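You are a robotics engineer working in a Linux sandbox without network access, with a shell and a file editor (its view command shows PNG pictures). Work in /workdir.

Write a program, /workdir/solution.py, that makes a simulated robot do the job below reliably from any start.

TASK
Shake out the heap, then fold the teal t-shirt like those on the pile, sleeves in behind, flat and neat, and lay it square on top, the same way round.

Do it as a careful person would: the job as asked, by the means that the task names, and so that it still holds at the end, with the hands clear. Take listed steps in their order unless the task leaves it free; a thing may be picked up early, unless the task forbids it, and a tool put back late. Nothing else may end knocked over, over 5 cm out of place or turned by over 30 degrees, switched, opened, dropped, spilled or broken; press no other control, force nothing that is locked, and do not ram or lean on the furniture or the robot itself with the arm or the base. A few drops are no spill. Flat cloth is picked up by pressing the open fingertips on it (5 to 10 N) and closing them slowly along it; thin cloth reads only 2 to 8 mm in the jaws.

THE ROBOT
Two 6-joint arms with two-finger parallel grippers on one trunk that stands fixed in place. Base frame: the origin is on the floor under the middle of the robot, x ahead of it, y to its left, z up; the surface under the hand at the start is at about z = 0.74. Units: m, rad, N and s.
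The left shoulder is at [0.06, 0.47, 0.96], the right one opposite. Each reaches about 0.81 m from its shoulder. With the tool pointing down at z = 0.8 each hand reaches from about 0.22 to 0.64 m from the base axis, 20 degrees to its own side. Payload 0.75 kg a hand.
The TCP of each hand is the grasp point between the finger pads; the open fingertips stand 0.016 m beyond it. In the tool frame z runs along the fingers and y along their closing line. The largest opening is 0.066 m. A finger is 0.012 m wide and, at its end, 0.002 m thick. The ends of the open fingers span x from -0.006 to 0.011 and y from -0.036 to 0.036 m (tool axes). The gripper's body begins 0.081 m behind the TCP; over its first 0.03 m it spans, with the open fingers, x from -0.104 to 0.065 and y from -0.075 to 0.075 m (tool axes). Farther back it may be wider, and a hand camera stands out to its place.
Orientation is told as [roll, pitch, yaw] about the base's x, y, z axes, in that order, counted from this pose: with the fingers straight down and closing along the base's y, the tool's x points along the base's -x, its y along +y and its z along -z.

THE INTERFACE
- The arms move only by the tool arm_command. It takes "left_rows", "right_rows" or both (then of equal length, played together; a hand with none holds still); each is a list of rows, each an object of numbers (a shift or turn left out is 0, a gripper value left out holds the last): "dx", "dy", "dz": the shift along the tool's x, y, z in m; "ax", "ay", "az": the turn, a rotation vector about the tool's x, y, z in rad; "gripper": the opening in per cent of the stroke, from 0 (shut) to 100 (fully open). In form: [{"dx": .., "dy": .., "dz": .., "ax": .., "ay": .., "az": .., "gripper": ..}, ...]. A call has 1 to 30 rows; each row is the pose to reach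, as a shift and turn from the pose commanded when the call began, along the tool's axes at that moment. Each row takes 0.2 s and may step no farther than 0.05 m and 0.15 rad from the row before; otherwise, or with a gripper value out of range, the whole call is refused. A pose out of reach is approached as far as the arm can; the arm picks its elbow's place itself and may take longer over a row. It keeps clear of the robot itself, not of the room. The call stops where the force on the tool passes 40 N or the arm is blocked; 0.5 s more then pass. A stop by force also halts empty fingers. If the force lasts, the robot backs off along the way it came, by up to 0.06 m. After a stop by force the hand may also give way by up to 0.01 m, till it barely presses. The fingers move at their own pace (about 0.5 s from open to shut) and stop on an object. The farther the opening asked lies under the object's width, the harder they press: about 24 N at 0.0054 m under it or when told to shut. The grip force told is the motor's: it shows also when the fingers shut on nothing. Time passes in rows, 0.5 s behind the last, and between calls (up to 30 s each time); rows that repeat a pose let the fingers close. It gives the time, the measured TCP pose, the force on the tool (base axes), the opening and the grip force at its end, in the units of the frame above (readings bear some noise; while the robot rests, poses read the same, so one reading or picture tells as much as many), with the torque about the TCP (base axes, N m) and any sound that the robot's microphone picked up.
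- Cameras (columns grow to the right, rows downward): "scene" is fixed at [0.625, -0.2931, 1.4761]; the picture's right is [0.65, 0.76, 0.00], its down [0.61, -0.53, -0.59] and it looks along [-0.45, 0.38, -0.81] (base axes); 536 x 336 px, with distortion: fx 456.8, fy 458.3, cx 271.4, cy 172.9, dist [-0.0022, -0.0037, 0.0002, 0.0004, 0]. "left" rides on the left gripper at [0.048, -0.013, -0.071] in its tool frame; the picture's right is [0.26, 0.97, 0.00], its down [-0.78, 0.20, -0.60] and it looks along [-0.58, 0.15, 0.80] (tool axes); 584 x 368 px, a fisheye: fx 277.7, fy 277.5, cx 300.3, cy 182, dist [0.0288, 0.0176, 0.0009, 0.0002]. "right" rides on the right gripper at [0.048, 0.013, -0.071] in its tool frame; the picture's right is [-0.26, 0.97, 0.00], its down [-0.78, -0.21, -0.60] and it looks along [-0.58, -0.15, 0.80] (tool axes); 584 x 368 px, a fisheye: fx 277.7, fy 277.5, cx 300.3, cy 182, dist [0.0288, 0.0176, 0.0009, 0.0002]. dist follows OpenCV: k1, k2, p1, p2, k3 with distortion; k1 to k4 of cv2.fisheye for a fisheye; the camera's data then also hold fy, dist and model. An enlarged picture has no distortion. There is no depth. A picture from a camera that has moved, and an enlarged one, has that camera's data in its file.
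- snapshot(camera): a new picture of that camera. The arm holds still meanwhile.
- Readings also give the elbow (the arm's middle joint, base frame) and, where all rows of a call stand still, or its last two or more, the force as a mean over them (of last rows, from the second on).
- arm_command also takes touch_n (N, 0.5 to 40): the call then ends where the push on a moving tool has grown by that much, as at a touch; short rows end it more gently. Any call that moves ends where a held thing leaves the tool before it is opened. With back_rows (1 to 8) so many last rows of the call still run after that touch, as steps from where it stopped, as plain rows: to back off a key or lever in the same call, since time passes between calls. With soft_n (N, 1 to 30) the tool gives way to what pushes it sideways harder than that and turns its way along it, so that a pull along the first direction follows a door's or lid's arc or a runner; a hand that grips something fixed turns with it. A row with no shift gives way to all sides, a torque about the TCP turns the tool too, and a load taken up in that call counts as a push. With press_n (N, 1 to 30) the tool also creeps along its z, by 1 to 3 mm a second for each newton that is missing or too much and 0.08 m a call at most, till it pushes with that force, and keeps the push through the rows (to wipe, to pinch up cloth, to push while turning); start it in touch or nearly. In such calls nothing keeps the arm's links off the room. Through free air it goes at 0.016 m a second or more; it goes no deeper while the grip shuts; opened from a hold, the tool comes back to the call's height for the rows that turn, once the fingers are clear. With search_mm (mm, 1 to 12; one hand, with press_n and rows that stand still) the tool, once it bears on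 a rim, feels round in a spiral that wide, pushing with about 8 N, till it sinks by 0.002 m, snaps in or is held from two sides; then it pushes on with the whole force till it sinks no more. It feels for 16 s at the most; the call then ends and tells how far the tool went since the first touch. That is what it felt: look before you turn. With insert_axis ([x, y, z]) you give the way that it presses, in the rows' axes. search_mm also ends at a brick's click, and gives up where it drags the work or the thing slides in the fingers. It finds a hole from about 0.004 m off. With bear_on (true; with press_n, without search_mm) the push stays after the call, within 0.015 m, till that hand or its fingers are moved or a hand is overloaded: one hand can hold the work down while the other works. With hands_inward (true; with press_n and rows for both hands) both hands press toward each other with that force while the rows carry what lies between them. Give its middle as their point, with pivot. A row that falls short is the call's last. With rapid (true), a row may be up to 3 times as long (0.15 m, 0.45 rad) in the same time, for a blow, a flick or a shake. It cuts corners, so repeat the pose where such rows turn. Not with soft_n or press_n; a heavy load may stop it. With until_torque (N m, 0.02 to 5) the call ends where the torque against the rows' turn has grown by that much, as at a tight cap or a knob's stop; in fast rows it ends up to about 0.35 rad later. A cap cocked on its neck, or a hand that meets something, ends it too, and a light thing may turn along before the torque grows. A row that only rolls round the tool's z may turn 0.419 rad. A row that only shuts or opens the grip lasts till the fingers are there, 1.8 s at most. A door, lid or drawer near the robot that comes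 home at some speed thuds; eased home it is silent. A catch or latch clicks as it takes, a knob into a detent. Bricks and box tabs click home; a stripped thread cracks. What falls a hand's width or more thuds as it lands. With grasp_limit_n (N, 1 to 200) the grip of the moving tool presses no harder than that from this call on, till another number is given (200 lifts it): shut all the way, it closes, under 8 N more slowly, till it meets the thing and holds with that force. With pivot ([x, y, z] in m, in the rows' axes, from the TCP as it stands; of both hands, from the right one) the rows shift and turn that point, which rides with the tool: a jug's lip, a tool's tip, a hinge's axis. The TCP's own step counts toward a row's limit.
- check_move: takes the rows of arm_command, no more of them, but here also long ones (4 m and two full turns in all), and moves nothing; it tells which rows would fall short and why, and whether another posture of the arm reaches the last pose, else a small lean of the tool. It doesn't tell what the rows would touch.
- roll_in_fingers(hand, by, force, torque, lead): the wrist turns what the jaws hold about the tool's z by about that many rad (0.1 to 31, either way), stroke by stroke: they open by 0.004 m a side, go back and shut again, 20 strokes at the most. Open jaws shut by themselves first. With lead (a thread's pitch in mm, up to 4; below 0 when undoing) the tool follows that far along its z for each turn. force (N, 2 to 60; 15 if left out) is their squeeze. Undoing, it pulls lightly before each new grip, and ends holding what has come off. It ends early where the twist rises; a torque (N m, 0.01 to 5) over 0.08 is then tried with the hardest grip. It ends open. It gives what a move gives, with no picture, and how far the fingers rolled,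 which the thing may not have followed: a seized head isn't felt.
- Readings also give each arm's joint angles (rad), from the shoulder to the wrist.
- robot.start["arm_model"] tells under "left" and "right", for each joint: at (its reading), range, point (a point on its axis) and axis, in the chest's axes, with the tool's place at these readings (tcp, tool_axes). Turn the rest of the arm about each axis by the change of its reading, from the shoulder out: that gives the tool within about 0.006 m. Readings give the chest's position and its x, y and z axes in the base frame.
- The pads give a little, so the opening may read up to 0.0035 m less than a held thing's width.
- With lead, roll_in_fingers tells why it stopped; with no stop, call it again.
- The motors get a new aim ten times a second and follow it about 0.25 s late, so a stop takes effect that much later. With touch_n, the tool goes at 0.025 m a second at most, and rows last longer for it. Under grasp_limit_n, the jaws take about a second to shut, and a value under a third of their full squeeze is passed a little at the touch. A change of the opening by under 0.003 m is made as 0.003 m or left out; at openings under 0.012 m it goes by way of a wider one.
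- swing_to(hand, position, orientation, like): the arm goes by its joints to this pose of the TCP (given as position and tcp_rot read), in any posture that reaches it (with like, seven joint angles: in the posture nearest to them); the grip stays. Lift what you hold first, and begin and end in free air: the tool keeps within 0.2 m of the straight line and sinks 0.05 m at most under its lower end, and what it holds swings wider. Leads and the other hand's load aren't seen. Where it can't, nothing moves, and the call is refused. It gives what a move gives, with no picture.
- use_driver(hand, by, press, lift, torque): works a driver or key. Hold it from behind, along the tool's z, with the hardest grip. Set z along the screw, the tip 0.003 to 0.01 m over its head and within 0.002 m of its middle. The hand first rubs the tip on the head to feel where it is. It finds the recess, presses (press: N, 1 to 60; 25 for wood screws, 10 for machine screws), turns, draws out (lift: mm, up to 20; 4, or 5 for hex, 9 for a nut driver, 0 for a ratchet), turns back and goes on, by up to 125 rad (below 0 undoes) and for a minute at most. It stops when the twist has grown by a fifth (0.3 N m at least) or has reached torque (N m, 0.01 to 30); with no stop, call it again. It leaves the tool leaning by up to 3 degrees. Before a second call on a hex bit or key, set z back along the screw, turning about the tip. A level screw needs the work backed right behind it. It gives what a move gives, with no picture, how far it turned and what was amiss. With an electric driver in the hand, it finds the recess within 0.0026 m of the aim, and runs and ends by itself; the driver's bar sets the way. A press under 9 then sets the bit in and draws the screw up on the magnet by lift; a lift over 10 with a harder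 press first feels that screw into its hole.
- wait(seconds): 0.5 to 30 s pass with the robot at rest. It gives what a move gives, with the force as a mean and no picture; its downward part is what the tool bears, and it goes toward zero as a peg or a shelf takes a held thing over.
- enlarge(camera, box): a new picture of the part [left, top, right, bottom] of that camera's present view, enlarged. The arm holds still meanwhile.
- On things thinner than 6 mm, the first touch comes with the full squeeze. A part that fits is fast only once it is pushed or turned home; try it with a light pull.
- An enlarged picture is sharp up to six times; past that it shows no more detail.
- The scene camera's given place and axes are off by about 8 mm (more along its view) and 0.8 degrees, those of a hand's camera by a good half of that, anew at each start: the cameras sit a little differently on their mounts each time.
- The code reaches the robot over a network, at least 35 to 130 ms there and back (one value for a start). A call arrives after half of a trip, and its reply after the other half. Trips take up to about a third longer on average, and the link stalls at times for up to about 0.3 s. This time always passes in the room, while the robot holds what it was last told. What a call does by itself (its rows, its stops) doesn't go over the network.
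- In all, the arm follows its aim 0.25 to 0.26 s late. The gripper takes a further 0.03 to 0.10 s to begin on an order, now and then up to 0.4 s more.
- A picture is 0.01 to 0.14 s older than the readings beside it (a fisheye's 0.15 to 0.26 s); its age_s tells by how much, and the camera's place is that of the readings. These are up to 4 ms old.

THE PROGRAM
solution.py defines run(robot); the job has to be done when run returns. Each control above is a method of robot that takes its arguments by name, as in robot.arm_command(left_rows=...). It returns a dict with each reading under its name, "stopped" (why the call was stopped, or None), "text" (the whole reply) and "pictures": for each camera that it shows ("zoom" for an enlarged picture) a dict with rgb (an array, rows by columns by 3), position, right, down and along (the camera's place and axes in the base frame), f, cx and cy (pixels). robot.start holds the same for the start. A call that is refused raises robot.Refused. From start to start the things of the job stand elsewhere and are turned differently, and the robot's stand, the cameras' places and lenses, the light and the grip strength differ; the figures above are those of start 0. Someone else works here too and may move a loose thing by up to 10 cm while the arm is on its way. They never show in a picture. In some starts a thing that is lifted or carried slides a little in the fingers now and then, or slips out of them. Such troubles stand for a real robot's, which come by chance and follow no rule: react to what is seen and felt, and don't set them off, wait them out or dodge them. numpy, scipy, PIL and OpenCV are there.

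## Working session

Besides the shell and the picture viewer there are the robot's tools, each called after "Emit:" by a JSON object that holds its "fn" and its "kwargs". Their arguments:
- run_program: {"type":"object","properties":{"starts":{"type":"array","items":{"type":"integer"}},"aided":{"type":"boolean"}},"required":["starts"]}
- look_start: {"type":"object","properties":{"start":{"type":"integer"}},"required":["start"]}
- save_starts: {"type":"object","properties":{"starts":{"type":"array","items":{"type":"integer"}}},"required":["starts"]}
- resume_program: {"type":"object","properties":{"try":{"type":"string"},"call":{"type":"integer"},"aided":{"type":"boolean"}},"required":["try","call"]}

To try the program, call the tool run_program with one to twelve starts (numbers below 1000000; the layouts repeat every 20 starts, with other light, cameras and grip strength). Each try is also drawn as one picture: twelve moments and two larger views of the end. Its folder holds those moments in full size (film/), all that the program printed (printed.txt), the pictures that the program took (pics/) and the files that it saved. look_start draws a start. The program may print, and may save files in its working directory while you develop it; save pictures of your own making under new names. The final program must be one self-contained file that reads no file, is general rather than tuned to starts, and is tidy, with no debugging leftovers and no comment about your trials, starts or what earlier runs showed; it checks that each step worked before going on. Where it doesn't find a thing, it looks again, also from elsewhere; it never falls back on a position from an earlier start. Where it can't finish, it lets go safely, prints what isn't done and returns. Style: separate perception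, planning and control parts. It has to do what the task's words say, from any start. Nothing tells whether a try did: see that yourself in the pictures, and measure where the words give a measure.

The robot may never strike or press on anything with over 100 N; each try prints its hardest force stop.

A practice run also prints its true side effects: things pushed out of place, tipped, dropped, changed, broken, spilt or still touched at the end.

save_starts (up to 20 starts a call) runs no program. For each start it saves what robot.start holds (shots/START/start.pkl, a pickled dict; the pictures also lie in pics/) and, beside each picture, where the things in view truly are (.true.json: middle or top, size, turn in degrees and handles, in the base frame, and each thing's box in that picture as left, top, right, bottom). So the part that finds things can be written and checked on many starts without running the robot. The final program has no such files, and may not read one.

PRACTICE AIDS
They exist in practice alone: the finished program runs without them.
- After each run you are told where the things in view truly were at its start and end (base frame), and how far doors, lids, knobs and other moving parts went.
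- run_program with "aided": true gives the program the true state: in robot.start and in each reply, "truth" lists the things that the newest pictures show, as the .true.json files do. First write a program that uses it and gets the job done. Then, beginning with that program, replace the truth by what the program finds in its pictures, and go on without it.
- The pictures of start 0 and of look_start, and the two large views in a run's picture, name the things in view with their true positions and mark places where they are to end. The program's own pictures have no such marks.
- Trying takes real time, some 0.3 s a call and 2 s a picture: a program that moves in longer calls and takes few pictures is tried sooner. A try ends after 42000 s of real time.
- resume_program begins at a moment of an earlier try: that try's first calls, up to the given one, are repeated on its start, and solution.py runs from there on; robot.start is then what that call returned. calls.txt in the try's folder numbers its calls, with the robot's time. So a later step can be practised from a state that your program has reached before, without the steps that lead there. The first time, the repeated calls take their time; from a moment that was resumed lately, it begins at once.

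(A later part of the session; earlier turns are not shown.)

```bash
cd /workdir && cat src/20_shirt.py
```

```text
# ======================================================================================
# Perception: the pile and the shirt
# ======================================================================================

TABLE = Grid((0.15, 0.95), (-0.68, 0.56), 0.002)
SIDES = (1, -1)  # left and right of a heading


class Frame:
    """A place on the table with a heading. Its coordinates run ahead and to the left."""

    def __init__(self, origin, angle):
        self.origin, self.angle = np.array(origin, float), float(wrap(angle))
        self.axes = np.array([direction(angle), normal(direction(angle))])

    def world(self, local):
        return self.origin + np.asarray(local, float) @ self.axes

    def local(self, world):
        return (np.asarray(world, float) - self.origin) @ self.axes.T


class Block(Frame):
    """A folded shirt or a pile of them, heading the way of its collar."""

    def __init__(self, origin, angle, length, width, height=0.0):
        super().__init__(origin, angle)
        self.length, self.width, self.height = length, width, height

    def corners(self, margin=0.0):
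        half = np.array([self.length, self.width]) / 2 + margin
        return self.world(half * [[1, 1], [1, -1], [-1, -1], [-1, 1]])

    def placed(self, origin, turn=0.0):
        return Block(origin, self.angle + turn, self.length, self.width, self.height)

    def clearance(self, points):
        """How far the points lie outside the edges; negative inside."""
        beyond = np.abs(self.local(points)) - np.array([self.length, self.width]) / 2
        return np.linalg.norm(np.maximum(beyond, 0), axis=-1) + np.minimum(beyond.max(-1), 0)


def resample(polyline, step):
    run = np.append(0, np.cumsum(np.linalg.norm(np.diff(polyline, axis=0), axis=1)))
    return np.stack([np.interp(np.arange(0, run[-1], step), run, column) for column in polyline.T], 1)


def teal_cells(views, grid, height):
    """The cells that are teal in every view that sees them, on a level above the table."""
    teal, seen = np.ones(grid.shape, bool), np.zeros(grid.shape, bool)
    for view in views:
        colours, detail = view.plan(grid, height)
        teal &= is_teal(cv2.GaussianBlur(colours, (0, 0), 1)) | (detail <= 0)
        seen |= detail > 0
    return teal & seen


def regions(grid, cells, smallest=0.008):
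    """The connected regions of some size, with their holes filled, the largest first."""
    solid = grid.morph(ndimage.binary_fill_holes(grid.morph(cells, cv2.MORPH_CLOSE, 0.002)), cv2.MORPH_OPEN, 0.005)
    labels, count = ndimage.label(solid)
    found = [labels == label for label in range(1, count + 1)]
    return sorted((region for region in found if grid.area(region) > smallest), key=lambda r: -r.sum())


class Cloth:
    """A region of teal cloth with its outline, which runs anticlockwise, and its print."""

    STEP = 0.002

    def __init__(self, grid, region, teal):
        self.grid, self.region = grid, region
        self.area, self.centre = grid.area(region), grid.xy[region].mean(0)
        rough = ndimage.gaussian_filter1d(grid.outline(region), 0.002 / grid.step, axis=0, mode="wrap")
        if cv2.contourArea(rough.astype(np.float32), oriented=True) < 0:
            rough = rough[::-1]
        self.outline = resample(np.vstack([rough, rough[:1]]), self.STEP)
        self.depth = grid.step * (ndimage.distance_transform_edt(region) - ndimage.distance_transform_edt(~region))
        self.printed = grid.xy[grid.morph(~teal & (self.depth > 0.006), cv2.MORPH_OPEN, 0.003)]
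        self.print_area = len(self.printed) * grid.step ** 2

    def extreme(self, way):
        return self.outline[np.argmax(self.outline @ way)]

    def farthest_from(self, point):
        return self.outline[np.argmax(np.linalg.norm(self.outline - point, axis=1))]

    def edge_grip(self, point, inside=0.013, onward=0.0):
        """A place to pinch just inside the outline, so far on from where it passes nearest to the point."""
        index = np.argmin(np.linalg.norm(self.outline - point, axis=1)) + round(onward / self.STEP)
        return self.inset(self.outline[index % len(self.outline)], inside)

    def fit(self, pattern, start):
        """The frame near the start in which the pattern follows the outline best."""
        values = least_squares(lambda v: self.gaps(Frame(v[:2], v[2]), pattern), [*start.origin, start.angle],
                               loss="cauchy", f_scale=0.008, x_scale=[1, 1, 5], max_nfev=25).x
        return Frame(values[:2], values[2])

    def gaps(self, frame, points):
        return self.grid.sample(self.depth, frame.world(points))

    def tips(self):
        """The corners that stand out of the outline, the sharpest first."""
        disc = self.grid.disc(0.035).astype(np.float32)
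        cover = cv2.filter2D(self.region.astype(np.float32), -1, disc / disc.sum(), borderType=cv2.BORDER_CONSTANT)
        share = self.grid.sample(cover, self.outline)
        found = np.flatnonzero((share == ndimage.minimum_filter1d(share, 41, mode="wrap")) & (share < 0.44))
        return self.outline[found[np.argsort(share[found])]]

    def covers(self, polygon):
        """The share of the polygon that lies under the cloth."""
        within = self.grid.area(self.region & self.grid.fill(polygon))
        return within / cv2.contourArea(polygon.astype(np.float32))

    def inset(self, point, distance):
        """The point moved from the outline into the cloth around it."""
        cells = self.grid.xy[self.region]
        near = cells[np.linalg.norm(cells - point, axis=1) < 0.04]
        return point + distance * unit(near.mean(0) - point)

    def as_block(self, collar_way):
        """The rectangle that the outline follows, heading as near to collar_way as it can."""
        centre, _, degrees = cv2.minAreaRect(self.outline.astype(np.float32) * 1000)
        angle = heading(collar_way) + wrap(np.radians(degrees) - heading(collar_way), np.pi / 2)
        start = [*np.array(centre) / 1000, angle, *np.ptp(Frame((0, 0), angle).local(self.outline), axis=0)]
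        fit = least_squares(lambda v: Block(v[:2], *v[2:]).clearance(self.outline), start,
                            loss="cauchy", f_scale=0.005).x
        peaks = Frame(fit[:2], fit[2]).local(self.outline)[:, 0].max() - fit[3] / 2
        return Block(fit[:2] + direction(fit[2]) * peaks / 2, fit[2], fit[3] + peaks, fit[4])

    def edges(self, frame, start, end):
        """How far to the left of the frame's axis its two edges lie between two places along it."""
        ahead, left = frame.local(self.grid.xy[self.region]).T
        slices = [left[np.abs(ahead - place) < 0.003] for place in np.linspace(start, end, 5)]
        slices = [part for part in slices if len(part)] or [np.zeros(1)]
        return {side: side * float(np.median([np.max(side * part) for part in slices])) for side in SIDES}


def height_of(views, point):
    """The height above the table at which two views agree on the markings about the point."""
    grid = Grid(point[0] + np.array([-0.05, 0.05]), point[1] + np.array([-0.05, 0.05]), 0.002)
    heights = np.arange(0.0, 0.13, 0.002)
    return float(heights[np.argmax([
        cv2.matchTemplate(*(view.plan(grid, height)[0] for view in views[:2]), cv2.TM_CCOEFF_NORMED)[0, 0]
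        for height in heights])])


def find_pile(views, known=None):
    """The pile of folded shirts where it lies free, else None; with known, the one like it."""
    teal = teal_cells(views, TABLE, 0.03)
    found = []
    for region in regions(TABLE, teal, 0.02):
        cloth = Cloth(TABLE, region, teal)
        if cloth.print_area < 0.0008:
            continue
        pile = cloth.as_block(cloth.centre - cloth.printed.mean(0))
        misfit = np.percentile(np.abs(pile.clearance(cloth.outline)), 70)
        if known is None and misfit < 0.01:
            pile.height = height_of(views, cloth.printed.mean(0))
            found.append((misfit, pile))
        elif misfit < 0.01 and max(abs(pile.length - known.length), abs(pile.width - known.width)) < 0.035:
            moved = known.placed(pile.origin, pile.angle - known.angle)
            found.append((np.linalg.norm(moved.origin - known.origin), moved))
    score, pile = min(found, key=lambda item: item[0], default=(np.inf, None))
    return pile if score < 0.15 else None


def find_cloth(views, grid, height, pile=None):
    """The largest region of teal cloth, beside the pile if that is given, or None."""
    teal = teal_cells(views, grid, height)
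    found = regions(grid, teal & ~grid.fill(pile.corners(0.015)) if pile else teal)
    return Cloth(grid, found[0], teal) if found else None


# The flat shirt, from the middle between the collar's peaks: ahead is where the collar points.
NECKLINE = np.array([[-0.008, 0.0], [-0.007, 0.025], [-0.003, 0.044], [0.0, 0.052], [-0.016, 0.064]])
SHOULDER = np.array([[-0.016, 0.064], [-0.046, 0.132]])
ARMHOLE = np.array([[-0.052, 0.132], [-0.085, 0.128], [-0.122, 0.131], [-0.157, 0.142]])
BACK_COLLAR = np.array([[-0.022, 0.0], [-0.021, 0.025], [-0.017, 0.045]])
FRONT_COLLAR = np.array([[-0.062, 0.0], [-0.058, 0.022], [-0.047, 0.042], [-0.03, 0.055]])
SIDE = np.array([[-0.22, 0.158], [-0.42, 0.155]])
HEM = np.array([[-0.43, 0.0], [-0.43, 0.135]])
CUFF = np.array([[-0.113, 0.234], [-0.191, 0.181]])
SLEEVE = np.vstack([[-0.075, 0.175], CUFF, [-0.175, 0.165]])
CHEST = np.array([-0.16, 0.0])
PRINT_AREA = 0.0049


def on_side(part, side):
    return np.asarray(part) * [1, side]


def both_sides(part, step):
    return np.vstack([resample(on_side(part, side), step) for side in SIDES])


class Stitching:
    """How much each spot of the cloth looks like a seam, for each way that it may run."""

    WAYS = 12

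    def __init__(self, views, cloth, height=0.005):
        self.grid = cloth.grid
        inner = (cloth.depth > 0.003).astype(np.float32)
        rows, columns = self.grid.step * np.mgrid[-22:23, -22:23]
        strength = np.zeros((self.WAYS, *self.grid.shape), np.float32)
        for view in views:
            colours, detail = view.plan(self.grid, height)
            valid = inner * cv2.erode((is_teal(colours) & (detail > 0)).astype(np.uint8), np.ones((5, 5), np.uint8))
            if valid.sum() < 1000:
                continue
            shade = np.log(colours[..., 1:].sum(-1, dtype=np.float32) + 8)
            mean = cv2.GaussianBlur(shade * valid, (0, 0), 2.5) / (cv2.GaussianBlur(valid, (0, 0), 2.5) + 1e-3)
            relief = np.clip(shade - mean, -0.05, 0.05) * valid
            waves = []
            for way in map(direction, np.arange(self.WAYS) * np.pi / self.WAYS):
                along, across = rows * way[0] + columns * way[1], columns * way[0] - rows * way[1]
                kernel = np.exp(-(along / 0.011) ** 2 - (across / 0.006) ** 2 + 2j * np.pi * across / 0.0055)
                waves.append(np.hypot(*(cv2.filter2D(relief, -1, part) for part in (kernel.real, kernel.imag))))
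            strength = np.maximum(strength, waves / np.median(np.array(waves)[:, valid > 0]))
        self.seam = np.array([cv2.dilate(np.clip((s - 3) / 3, 0, 1), self.grid.disc(0.005)) for s in strength])

    def along(self, curves):
        """The share of each curve (its points along the last axis but one) that follows a seam."""
        steps = np.gradient(curves, axis=-2)
        ways = np.round(np.arctan2(steps[..., 1], steps[..., 0]) * self.WAYS / np.pi).astype(int) % self.WAYS
        cells = np.clip(np.round(self.grid.cells(curves)).astype(int), 0, np.array(self.grid.shape) - 1)
        return self.seam[ways, cells[..., 0], cells[..., 1]].mean(-1)


def fit_pattern(pattern, pieces):
    """Lays the pattern on each piece: a function that carries other points along, turns, misfits."""
    model, data = pattern @ [1, 1j], pieces @ [1, 1j]
    middle, middles = model.mean(), data.mean(1, keepdims=True)
    turns = np.exp(1j * np.angle((data - middles) @ np.conj(model - middle)))[:, None]

    def carry(points):
        moved = middles + turns * (points @ [1, 1j] - middle)
        return np.stack([moved.real, moved.imag], -1)

    return carry, np.angle(turns[:, 0]), np.sqrt(np.mean(np.sum((carry(pattern) - pieces) ** 2, -1), 1))


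class Yoke(Frame):
    """The stretch of the outline that looks most like the collar between both shoulders."""

    def __init__(self, cloth, stitching):
        outline, count = cloth.outline, len(cloth.outline)
        half = resample(np.vstack([NECKLINE, SHOULDER[1:]]), cloth.STEP)

        def fit(indices):
            pattern = half[np.abs(indices)] * np.stack([np.ones(len(indices)), np.sign(indices)], 1)
            return fit_pattern(pattern, outline[(np.arange(count)[:, None] + indices) % count])

        carry, angles, misfit = fit(np.arange(-40, 41))
        back, front = (np.mean([stitching.along(carry(resample(on_side(collar, side), 0.004))) for side in SIDES], 0)
                       for collar in (BACK_COLLAR, FRONT_COLLAR))
        terms = {"neck": np.clip(1.5 - misfit / 0.004, -1, 1), "collar": np.maximum(back, front)}
        for side in SIDES:
            carry_side, side_angles, side_misfit = fit(side * np.arange(34, len(half)))
            armhole = resample(on_side(ARMHOLE, side), 0.004)
            terms["armhole", side] = np.max([stitching.along(carry_side(armhole + [0, shift] + np.outer(
                armhole[:, 0] - armhole[0, 0], [0, slant]))) for shift in (-0.016, -0.008, 0, 0.008)
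                for slant in (-0.3, -0.15, 0, 0.15, 0.3)], 0)
            terms["shoulder", side] = -np.clip((wrap(side_angles - angles) / 0.7) ** 2
                                               + (side_misfit / 0.008) ** 2, 0, 0.7)
        scores = sum(terms.values())
        best = int(np.argmax(scores))
        super().__init__(carry(np.zeros((1, 2)))[best, 0], angles[best])
        self.score, self.terms = float(scores[best]), {name: values[best] for name, values in terms.items()}
        self.front_collar, self.back_collar = front[best], back[best]
        self.shoulders = [cloth.edge_grip(outline[(best + side * 68) % count]) for side in SIDES]


class Flat(Frame):
    """The flat shirt's pattern laid over the cloth, and how well each of its edges is met."""

    PARTS = {"shoulders": np.vstack([NECKLINE, SHOULDER[1:]]), "sides": SIDE, "hem": HEM}

    def __init__(self, cloth, stitching, headings):
        parts = {name: both_sides(part, 0.01) for name, part in self.PARTS.items()}
        pattern = np.vstack(list(parts.values()))

        def seams(frame):
            return np.mean([max(stitching.along(frame.world(resample(on_side(ARMHOLE, side), 0.004) + [0, shift]))
                                for shift in (-0.016, -0.008, 0, 0.008, 0.016)) for side in SIDES])

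        fits = [cloth.fit(pattern, Frame(cloth.centre + 0.21 * direction(angle), angle)) for angle in headings]
        best = max(fits, key=lambda f: np.mean(1 / (1 + (cloth.gaps(f, pattern) / 0.01) ** 2)) + 0.3 * seams(f))
        super().__init__(best.origin, best.angle)
        self.met = {name: float(np.mean(np.abs(cloth.gaps(best, points)) < 0.015)) for name, points in parts.items()}
        self.seams = float(seams(best))
        corners = [cloth.extreme(self.axes.T @ [-1, side]) for side in SIDES]
        self.hem_width = float(np.linalg.norm(corners[0] - corners[1]))
        self.hem = [corner + self.axes.T @ [0.012, -0.015 * side] for corner, side in zip(corners, SIDES)]
        self.shoulders = [cloth.edge_grip(self.world([-0.04, 0.124 * side])) for side in SIDES]


def find_hem(cloth, stitching):
    """The two corners with a straight, stitched edge of the hem's length between them, or None."""
    def likeness(corners):
        line, across = np.linspace(*corners, 50)[5:-5], normal(unit(corners[1] - corners[0]))
        straight = np.mean(np.abs(cloth.grid.sample(cloth.depth, line)) < 0.02)
        stitched = max(stitching.along(line + shift * across) for shift in np.arange(-0.018, 0.019, 0.004))
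        return straight + stitched - ((np.linalg.norm(corners[1] - corners[0]) - 0.3) / 0.08) ** 2

    best = max(itertools.combinations(cloth.tips(), 2), key=likeness, default=None)
    return [cloth.edge_grip(corner, 0.016) for corner in best] if best and likeness(best) > 0.55 else None


def follow_side(cloth, frame, side):
    """The flat shirt's frame as its unfolded side now shows it."""
    return cloth.fit(np.vstack([resample(on_side(part, side), 0.01) for part in Flat.PARTS.values()]), frame)


def follow_collar(cloth, frame):
    """The flat shirt's frame, turned about the hem to where the peaks of the collar now lie."""
    pattern = both_sides(NECKLINE, 0.004)
    fits = [cloth.fit(pattern, Frame(frame.world([0, shift]), frame.angle)) for shift in np.linspace(-0.03, 0.03, 7)]
    ahead, left = min(fits, key=lambda fit: np.abs(cloth.gaps(fit, pattern)).mean()).local(cloth.outline).T
    neck = np.mean([cloth.outline[np.argmax(np.where(np.abs(left - 0.052 * side) < 0.018, ahead, -1))]
                    for side in SIDES], 0)
    if np.linalg.norm(neck - frame.origin) > 0.06:
        raise Trouble("the shirt has shifted")
    return Frame(neck, heading(neck - frame.world(HEM[0])))


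class Shirt:
    """What one look tells of the unfolded shirt; laid_to is where its collar was laid to point, if it was."""

    def __init__(self, views, cloth, laid_to=None):
        stitching = Stitching(views, cloth)
        as_laid = laid_to is not None and cloth.area > 0.092
        self.cloth, self.yoke, self.hem_corners = cloth, Yoke(cloth, stitching), find_hem(cloth, stitching)
        self.flat = Flat(cloth, stitching, [laid_to] if as_laid else np.arange(12) * np.pi / 6)
        self.lies_flat = as_laid or (cloth.area > 0.105 and self.flat.met["sides"] > 0.7 and self.flat.seams > 0.3)
        self.shows_hem = self.lies_flat and 0.19 < self.flat.hem_width < 0.33
        self.shows_yoke = cloth.area > 0.055 and self.yoke.score > 1.75
        self.frame = self.flat if self.lies_flat else self.yoke
        on_chest = np.sum(np.linalg.norm(cloth.printed - self.frame.world(CHEST), axis=1) < 0.07)
        self.face_up = on_chest * cloth.grid.step ** 2 > 0.0012 or (
            not self.lies_flat and self.yoke.front_collar > self.yoke.back_collar)

    def hem_is_straight(self):
        met = self.flat.met
        return self.shows_hem and self.flat.hem_width > 0.255 and min(met["hem"], met["sides"]) > 0.85

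    def is_smooth(self, edges=0.85, shoulders=0.7):
        """Whether it lies face down with its collar out, its edges in place and no sleeve on its back."""
        met, yoke = self.flat.met, self.yoke
        flipped = any(self.sleeve_out(side) < 0.03 and yoke.terms["armhole", side] < 0.4 for side in SIDES)
        return (self.shows_hem and not self.face_up and self.flat.hem_width > 0.245 and not flipped
                and self.shows_yoke and np.linalg.norm(yoke.origin - self.flat.origin) < 0.035
                and min(met["sides"], met["hem"]) > edges and met["shoulders"] > shoulders)

    def sleeve_out(self, side):
        """The share of the sleeve's place that it fills."""
        return self.cloth.covers(self.flat.world(on_side(SLEEVE, side)))


def creased_area(view, cloth, height):
    """How much of the cloth, away from its edges, lies in the narrow shadows of creases."""
    grid, colours = cloth.grid, view.plan(cloth.grid, height)[0]
    plain, well_inside = (grid.morph(is_teal(colours), cv2.MORPH_ERODE, margin) for margin in (0.004, 0.006))
    shade = plain * cv2.GaussianBlur(np.log(colours[..., 1:].sum(-1, dtype=np.float32) + 8), (0, 0), 1.5)
    shadow = cv2.morphologyEx(shade, cv2.MORPH_BLACKHAT, grid.disc(0.008))
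    return grid.area(well_inside & (cloth.depth > 0.014) & (shadow > 0.15))


def showing_print(view, cloth, height):
    """The share of the print that the view shows; a pleat hides some of it."""
    printed = ~teal_cells([view], cloth.grid, height) & (cloth.depth > 0.012)
    return cloth.grid.area(cloth.grid.morph(printed, cv2.MORPH_OPEN, 0.002)) / PRINT_AREA


class Packet(Block):
    """The folded shirt as it shows from above, its edges at the given height."""

    def __init__(self, views, cloth, collar_way, height):
        block = cloth.as_block(collar_way)
        super().__init__(block.origin, block.angle, block.length, block.width, height)
        self.cloth = cloth
        self.fill = cloth.area / (self.length * self.width)
        self.creases = np.mean([creased_area(view, cloth, height) for view in views])
        self.print_share = min(showing_print(view, cloth, height) for view in views)
        self.widest = float(np.ptp(self.local(cloth.outline)[:, 1]))
        self.sticks_out = float(self.clearance(cloth.outline).max())
        self.print_offset = abs(self.local(cloth.printed.mean(0))[1]) if cloth.print_area > 0.001 else np.inf
        collar = resample(np.vstack([on_side(FRONT_COLLAR, -1)[:0:-1], FRONT_COLLAR]), 0.004)
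        places = np.mgrid[-0.02:0.021:0.004, -0.04:0.041:0.004].reshape(2, -1).T + [self.length / 2, 0]
        seams = Stitching(views, cloth, height - 0.008).along(self.world(collar + places[:, None]))
        self.collar = float(seams.max())
        self.collar_offset = abs(places[seams > self.collar - 0.03, 1].mean())

    def overhang(self, pile):
        """How far its edges lie from those of the pile, at the most."""
        return float(np.abs(pile.local(self.corners()) - pile.local(pile.corners(0.003))).max())

    def is_smooth(self, slack):
        return self.creases < 0.00025 + 0.03 * slack

    def faults(self, pile, slack, stacked=False):
        """How it differs from the shirts of the pile by more than is neat; slack widens each limit."""
        longer, wider = self.length - pile.length - 0.008, self.width - pile.width - 0.006
        found = {
            "it is not of the pile's size": max(abs(longer), abs(wider)) > 0.017 + slack / 2,
            "it is not smooth": not self.is_smooth(slack) or (stacked and self.print_share < 0.82),
            "it is not square": self.fill < 0.92 - 4 * slack,
            "a part of it sticks out": self.sticks_out > 0.012 + slack / 2 or self.widest > pile.width + 0.029 + slack,
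            "its collar does not show on top": self.collar < 0.3 - 10 * slack,
            "its front is off the middle": max(self.collar_offset, self.print_offset) > 0.018 + slack,
            "it does not lie square on the pile": stacked and self.overhang(pile) > 0.018 + slack}
        return [fault for fault, holds in found.items() if holds]
```

```bash
cd /workdir && cat src/15_vision.py; cat dev/b.sh dev/v57.py; ls dev | tr '\n' ' '
```

```text
# ======================================================================================
# Perception: cameras and their calibration
# ======================================================================================

class Grid:
    """A plan of the table as a picture: rows run toward the robot, columns to its right."""

    def __init__(self, x_range, y_range, step):
        self.corner, self.step = np.array([x_range[1], y_range[1]]), step
        rows, columns = (np.arange(round((b - a) / step)) for a, b in (x_range, y_range))
        self.xy = (self.corner - step * np.stack(np.meshgrid(rows, columns, indexing="ij"), -1))
        self.shape = self.xy.shape[:2]

    def cells(self, xy):
        return (self.corner - np.asarray(xy)) / self.step

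    def points(self, cells):
        return self.corner - np.asarray(cells) * self.step

    def sample(self, values, xy, order=1):
        cells = np.moveaxis(self.cells(xy), -1, 0)
        return ndimage.map_coordinates(values, cells, order=order, mode="nearest")

    def fill(self, polygon):
        mask = np.zeros(self.shape, np.uint8)
        cv2.fillPoly(mask, [np.round(self.cells(polygon)[:, ::-1] * 16).astype(np.int32)], 1, shift=4)
        return mask > 0

    def outline(self, mask):
        contours = cv2.findContours(mask.astype(np.uint8), cv2.RETR_EXTERNAL, cv2.CHAIN_APPROX_NONE)[0]
        return self.points(max(contours, key=cv2.contourArea)[:, 0, ::-1])

    def disc(self, radius):
        size = 2 * max(1, round(radius / self.step)) + 1
        return cv2.getStructuringElement(cv2.MORPH_ELLIPSE, (size, size))

    def morph(self, mask, operation, radius):
        return cv2.morphologyEx(mask.astype(np.uint8), operation, self.disc(radius)) > 0

    def area(self, mask):
        return float(np.sum(mask)) * self.step ** 2


class View:
    """A picture of a hand camera with the place it was taken from."""

    def __init__(self, hand, joints, picture):
        self.hand, self.joints, self.rgb = hand, joints, np.array(picture["rgb"], np.uint8)
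        self.focal = np.array([picture["f"], picture.get("fy", picture["f"])])
        self.centre = np.array([picture["cx"], picture["cy"]])
        self.fisheye = picture.get("model") == "fisheye"
        self.distortion = np.array(picture["dist"][:4]) if self.fisheye else None
        u, _, v = np.linalg.svd(np.stack([picture[k] for k in ("right", "down", "along")], 1))
        self.position, self.axes = np.array(picture["position"]), u @ v
        tip, tool = LINKAGE[hand].forward(joints)
        self.in_tool = tool.T @ (self.position - tip), tool.T @ self.axes
        self.clear = np.ones(self.rgb.shape[:2], np.uint8)  # 0 where the fingers hide the room

    def place(self, offsets, mount):
        tip, tool = LINKAGE[self.hand].forward(self.joints + offsets)
        self.position = tip + tool @ (self.in_tool[0] + mount[3:])
        self.axes = tool @ rot_about(mount[:3]) @ self.in_tool[1]

    def spread(self, angle):
        return 1 + angle ** 2 * np.polyval(self.distortion[::-1], angle ** 2)

    def project(self, points):
        local = ((points - self.position) @ self.axes).astype(np.float32)
        off_axis = np.hypot(local[..., 0], local[..., 1]) + 1e-9
        angle = np.minimum(np.arctan2(off_axis, local[..., 2]), 1.45)
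        radius = angle * self.spread(angle) if self.fisheye else np.tan(angle)
        return (local[..., :2] * (radius / off_axis)[..., None] * self.focal + self.centre).astype(np.float32)

    def rays(self, pixels):
        """Directions of the pixels in the camera's own axes."""
        flat = (np.asarray(pixels, float) - self.centre) / self.focal
        radius = np.linalg.norm(flat, axis=-1) + 1e-12
        angle = np.arctan(radius)
        for _ in range(8 if self.fisheye else 0):
            angle = radius / self.spread(angle)
        return np.concatenate([flat * (np.sin(angle) / radius)[..., None], np.cos(angle)[..., None]], -1)

    def box_around(self, points):
        """The part of the picture that shows the points: left, top, right, bottom."""
        pixels, size = self.project(points), self.rgb.shape[1::-1]
        return [int(v) for corner in (pixels.min(0), pixels.max(0)) for v in np.clip(corner, 0, size)]

    def share_clear(self, other):
        """Takes over what the fingers hide from another picture taken at the same place."""
        pixels = np.dstack(np.meshgrid(*map(np.arange, self.rgb.shape[1::-1])))
        there = other.project(self.position + self.rays(pixels) @ self.axes.T)
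        self.clear = cv2.remap(other.clear, there, None, cv2.INTER_NEAREST)
        self.clear[[0, 1, -2, -1]] = self.clear[:, [0, 1, -2, -1]] = 0

    def plan(self, grid, height):
        """The picture laid on a level above the table: its colours and detail (pixels a metre)."""
        points = np.dstack([grid.xy, np.full(grid.shape, TABLE_Z + height)])
        pixels = self.project(points)
        seen = cv2.remap(self.clear, pixels, None, cv2.INTER_NEAREST)
        sight = points - self.position
        detail = seen * self.focal[0] * -sight[..., 2] / np.sum(sight ** 2, -1)
        return cv2.remap(self.rgb, pixels, None, cv2.INTER_CUBIC), detail.astype(np.float32)


def clear_of_fingers(views):
    """The pixels that the open fingers leave free: those that are bright in many of the views."""
    brightness = np.percentile([view.rgb.max(-1) for view in views], 70, axis=0)
    bright = (brightness > 0.5 * np.percentile(brightness, 85)).astype(np.uint8)
    bright = cv2.morphologyEx(bright, cv2.MORPH_OPEN, np.ones((5, 5), np.uint8))
    labels = ndimage.label(bright)[0]
    largest = labels == np.argmax(np.bincount(labels[labels > 0]))
    return cv2.erode(ndimage.binary_fill_holes(largest).astype(np.uint8), np.ones((7, 7), np.uint8),
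                     borderValue=0)


class Texture:
    """The fine markings of the table and of what lies on it, as one view shows them from above."""

    GRID = Grid((0.2, 1.1), (-0.7, 0.7), 0.002)
    HALF = 10  # half the side of a patch, in cells

    def __init__(self, view):
        self.view = view
        colours, detail = view.plan(self.GRID, 0.0)
        seen = (detail > 150).astype(np.float32)
        shades = np.log(colours.astype(np.float32) + 12)
        mean = cv2.GaussianBlur(shades * seen[..., None], (0, 0), 6) / (
            cv2.GaussianBlur(seen, (0, 0), 6)[..., None] + 1e-3)
        self.relief = ((cv2.GaussianBlur(shades, (0, 0), 1.2) - mean) * seen[..., None]).astype(np.float16)
        side = 2 * self.HALF + 1
        self.inside = cv2.erode(seen.astype(np.uint8), np.ones((side, side), np.uint8), borderValue=0)
        grey = self.relief.astype(np.float32).sum(-1)
        strengths = np.sort(cv2.cornerEigenValsAndVecs(grey, 9, 3)[..., :2], -1)
        distinct = (strengths[..., 0] > 0.12 * strengths[..., 1]) & (strengths[..., 0] > 1e-4)
        marks = cv2.goodFeaturesToTrack(grey, 70, 5e-4, 12, blockSize=9,
                                        mask=self.inside * distinct.astype(np.uint8))
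        self.marks = [] if marks is None else marks[:, 0].astype(int)
        wood = is_wood(colours).astype(np.float32)
        self.on_wood = cv2.blur(wood, (side, side)) > 0.7

    def ray(self, cell):
        return self.view.rays(self.view.project(above(self.GRID.points(cell), 0.0)))

    def matches(self, other, reach):
        """For marks found again in the other view: both rays, and whether the mark is on the table."""
        half, found = self.HALF, []
        for x, y in self.marks:
            left, top = max(0, x - reach - half), max(0, y - reach - half)
            window = np.s_[top:y + reach + half + 1, left:x + reach + half + 1]
            inside = other.inside[window][half:-half, half:-half]
            if not inside.any():
                continue
            patch = self.relief[y - half:y + half + 1, x - half:x + half + 1]
            score = inside * cv2.matchTemplate(other.relief[window].astype(np.float32),
                                               patch.astype(np.float32), cv2.TM_CCOEFF_NORMED)
            _, best, _, (i, j) = cv2.minMaxLoc(score)
            if best < 0.75 or min(i, j) < 1 or inside[j - 1:j + 2, i - 1:i + 2].sum() < 9:
                continue
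            fine = [(c - a) / (2 * (2 * b - a - c) + 1e-6)
                    for a, b, c in (score[j - 1:j + 2, i], score[j, i - 1:i + 2])]
            score[max(0, j - 5):j + 6, max(0, i - 5):i + 6] = 0
            if score.max() < best - 0.1:
                cell = [top + half + j + fine[0], left + half + i + fine[1]]
                found.append([*self.ray([y, x]), *other.ray(cell), self.on_wood[y, x]])
        return found


def common_marks(views, reach):
    """Rows of two view numbers, the rays of one mark in both, and whether it is on the table."""
    textures = [Texture(view) for view in views]
    return np.array([[i, j, *match] for j, b in enumerate(textures) for i, a in enumerate(textures[:j])
                     for match in a.matches(b, reach)])


def calibrate(views):
    """Joint offsets and camera mount of each arm that make the views agree, and the share that do."""
    spread = np.tile([0.012, 0.012, 0.012, 0.04, 0.025, 0.04] + [0.005] * 3 + [0.004] * 3, 2)

    def split(values):
        return {hand: (part[:6], part[6:]) for hand, part in zip(HANDS, values.reshape(2, 12))}

    def disagreement(values):
        errors = split(values)
        for view in views:
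            view.place(*errors[view.hand])
        positions = np.array([view.position for view in views])
        axes = np.array([view.axes for view in views])
        spots, slopes, ranges = [], [], []
        for index, rays in ((pairs[:, 0], matches[:, :3]), (pairs[:, 1], matches[:, 3:6])):
            sight = np.einsum("nij,nj->ni", axes[index], rays)
            length = (TABLE_Z - positions[index, 2]) / sight[:, 2]
            spots.append(positions[index, :2] + sight[:, :2] * length[:, None])
            slopes.append(sight[:, :2] / sight[:, 2:])
            ranges.append(-length / sight[:, 2])
        gap = (spots[0] - spots[1]) * (2 * views[0].focal[0] / (ranges[0] + ranges[1]))[:, None]
        parallax = slopes[0] - slopes[1]
        parallax /= np.linalg.norm(parallax, axis=1, keepdims=True) + 1e-9
        return np.array([gap[:, 0] * parallax[:, 1] - gap[:, 1] * parallax[:, 0],
                         np.sum(gap * parallax, 1) * matches[:, 6]])

    values = np.zeros(24)
    for reach, tolerances in ((45, (12, 6, 3, 2)), (14, (2, 1, 0.7))):
        found = common_marks(views, reach)
        if len(found) < 40:
            return split(values), 0.0
        pairs, matches = found[:, :2].astype(int), found[:, 2:]
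        for tolerance in np.repeat(tolerances, 3):
            weights = 1 / np.sqrt(tolerance ** 2 + np.sum(disagreement(values) ** 2, 0))
            values = least_squares(lambda v: np.append(disagreement(v) * weights, v / spread),
                                   values, x_scale=spread, max_nfev=3).x
        agreeing = np.mean(np.hypot(*disagreement(values)) < 2)
    return split(values), float(agreeing)


def is_teal(rgb):
    red, green, blue = np.moveaxis(rgb.astype(np.float32), -1, 0)
    return np.minimum(green, 1.15 * blue) > 1.25 * red + 3


def is_wood(rgb):
    red, green, blue = np.moveaxis(rgb.astype(np.float32), -1, 0)
    return (red > 1.22 * blue) & (green > 0.68 * red) & (red > 0.92 * green) & (red > 50)
#!/bin/bash
cd /workdir; cat src/[0-9]*.py dev/harness.py dev/hook.py $1 > solution.py; python3 -m py_compile solution.py && echo built
def vary(n):
    LIMIT[0]=100*60; Job.ATTEMPTS=2
after.py all.py att.py b.sh base0.py cal1.py choose_cal.py choose_views.py dry.py e.py e1.py e37.py e38.py e43.py ex.sh fin.py fm.pkl harness.py hm.py hm2.py hm3.py hmap.py hook.py kin.py land.py ld.py lib1.py lk.py mock.py mon.sh mont.py need.py need2.py p37.py p38.py p43.py pilehist.py pk.py place.py place2.py q.py rep.py sag.py seq.py sheet.py show.sh sides.py sides2.py st.py sum.sh v35.py v36.py v51.py v52.py v53.py v56.py v57.py viz.py widths.py xs.py 
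```

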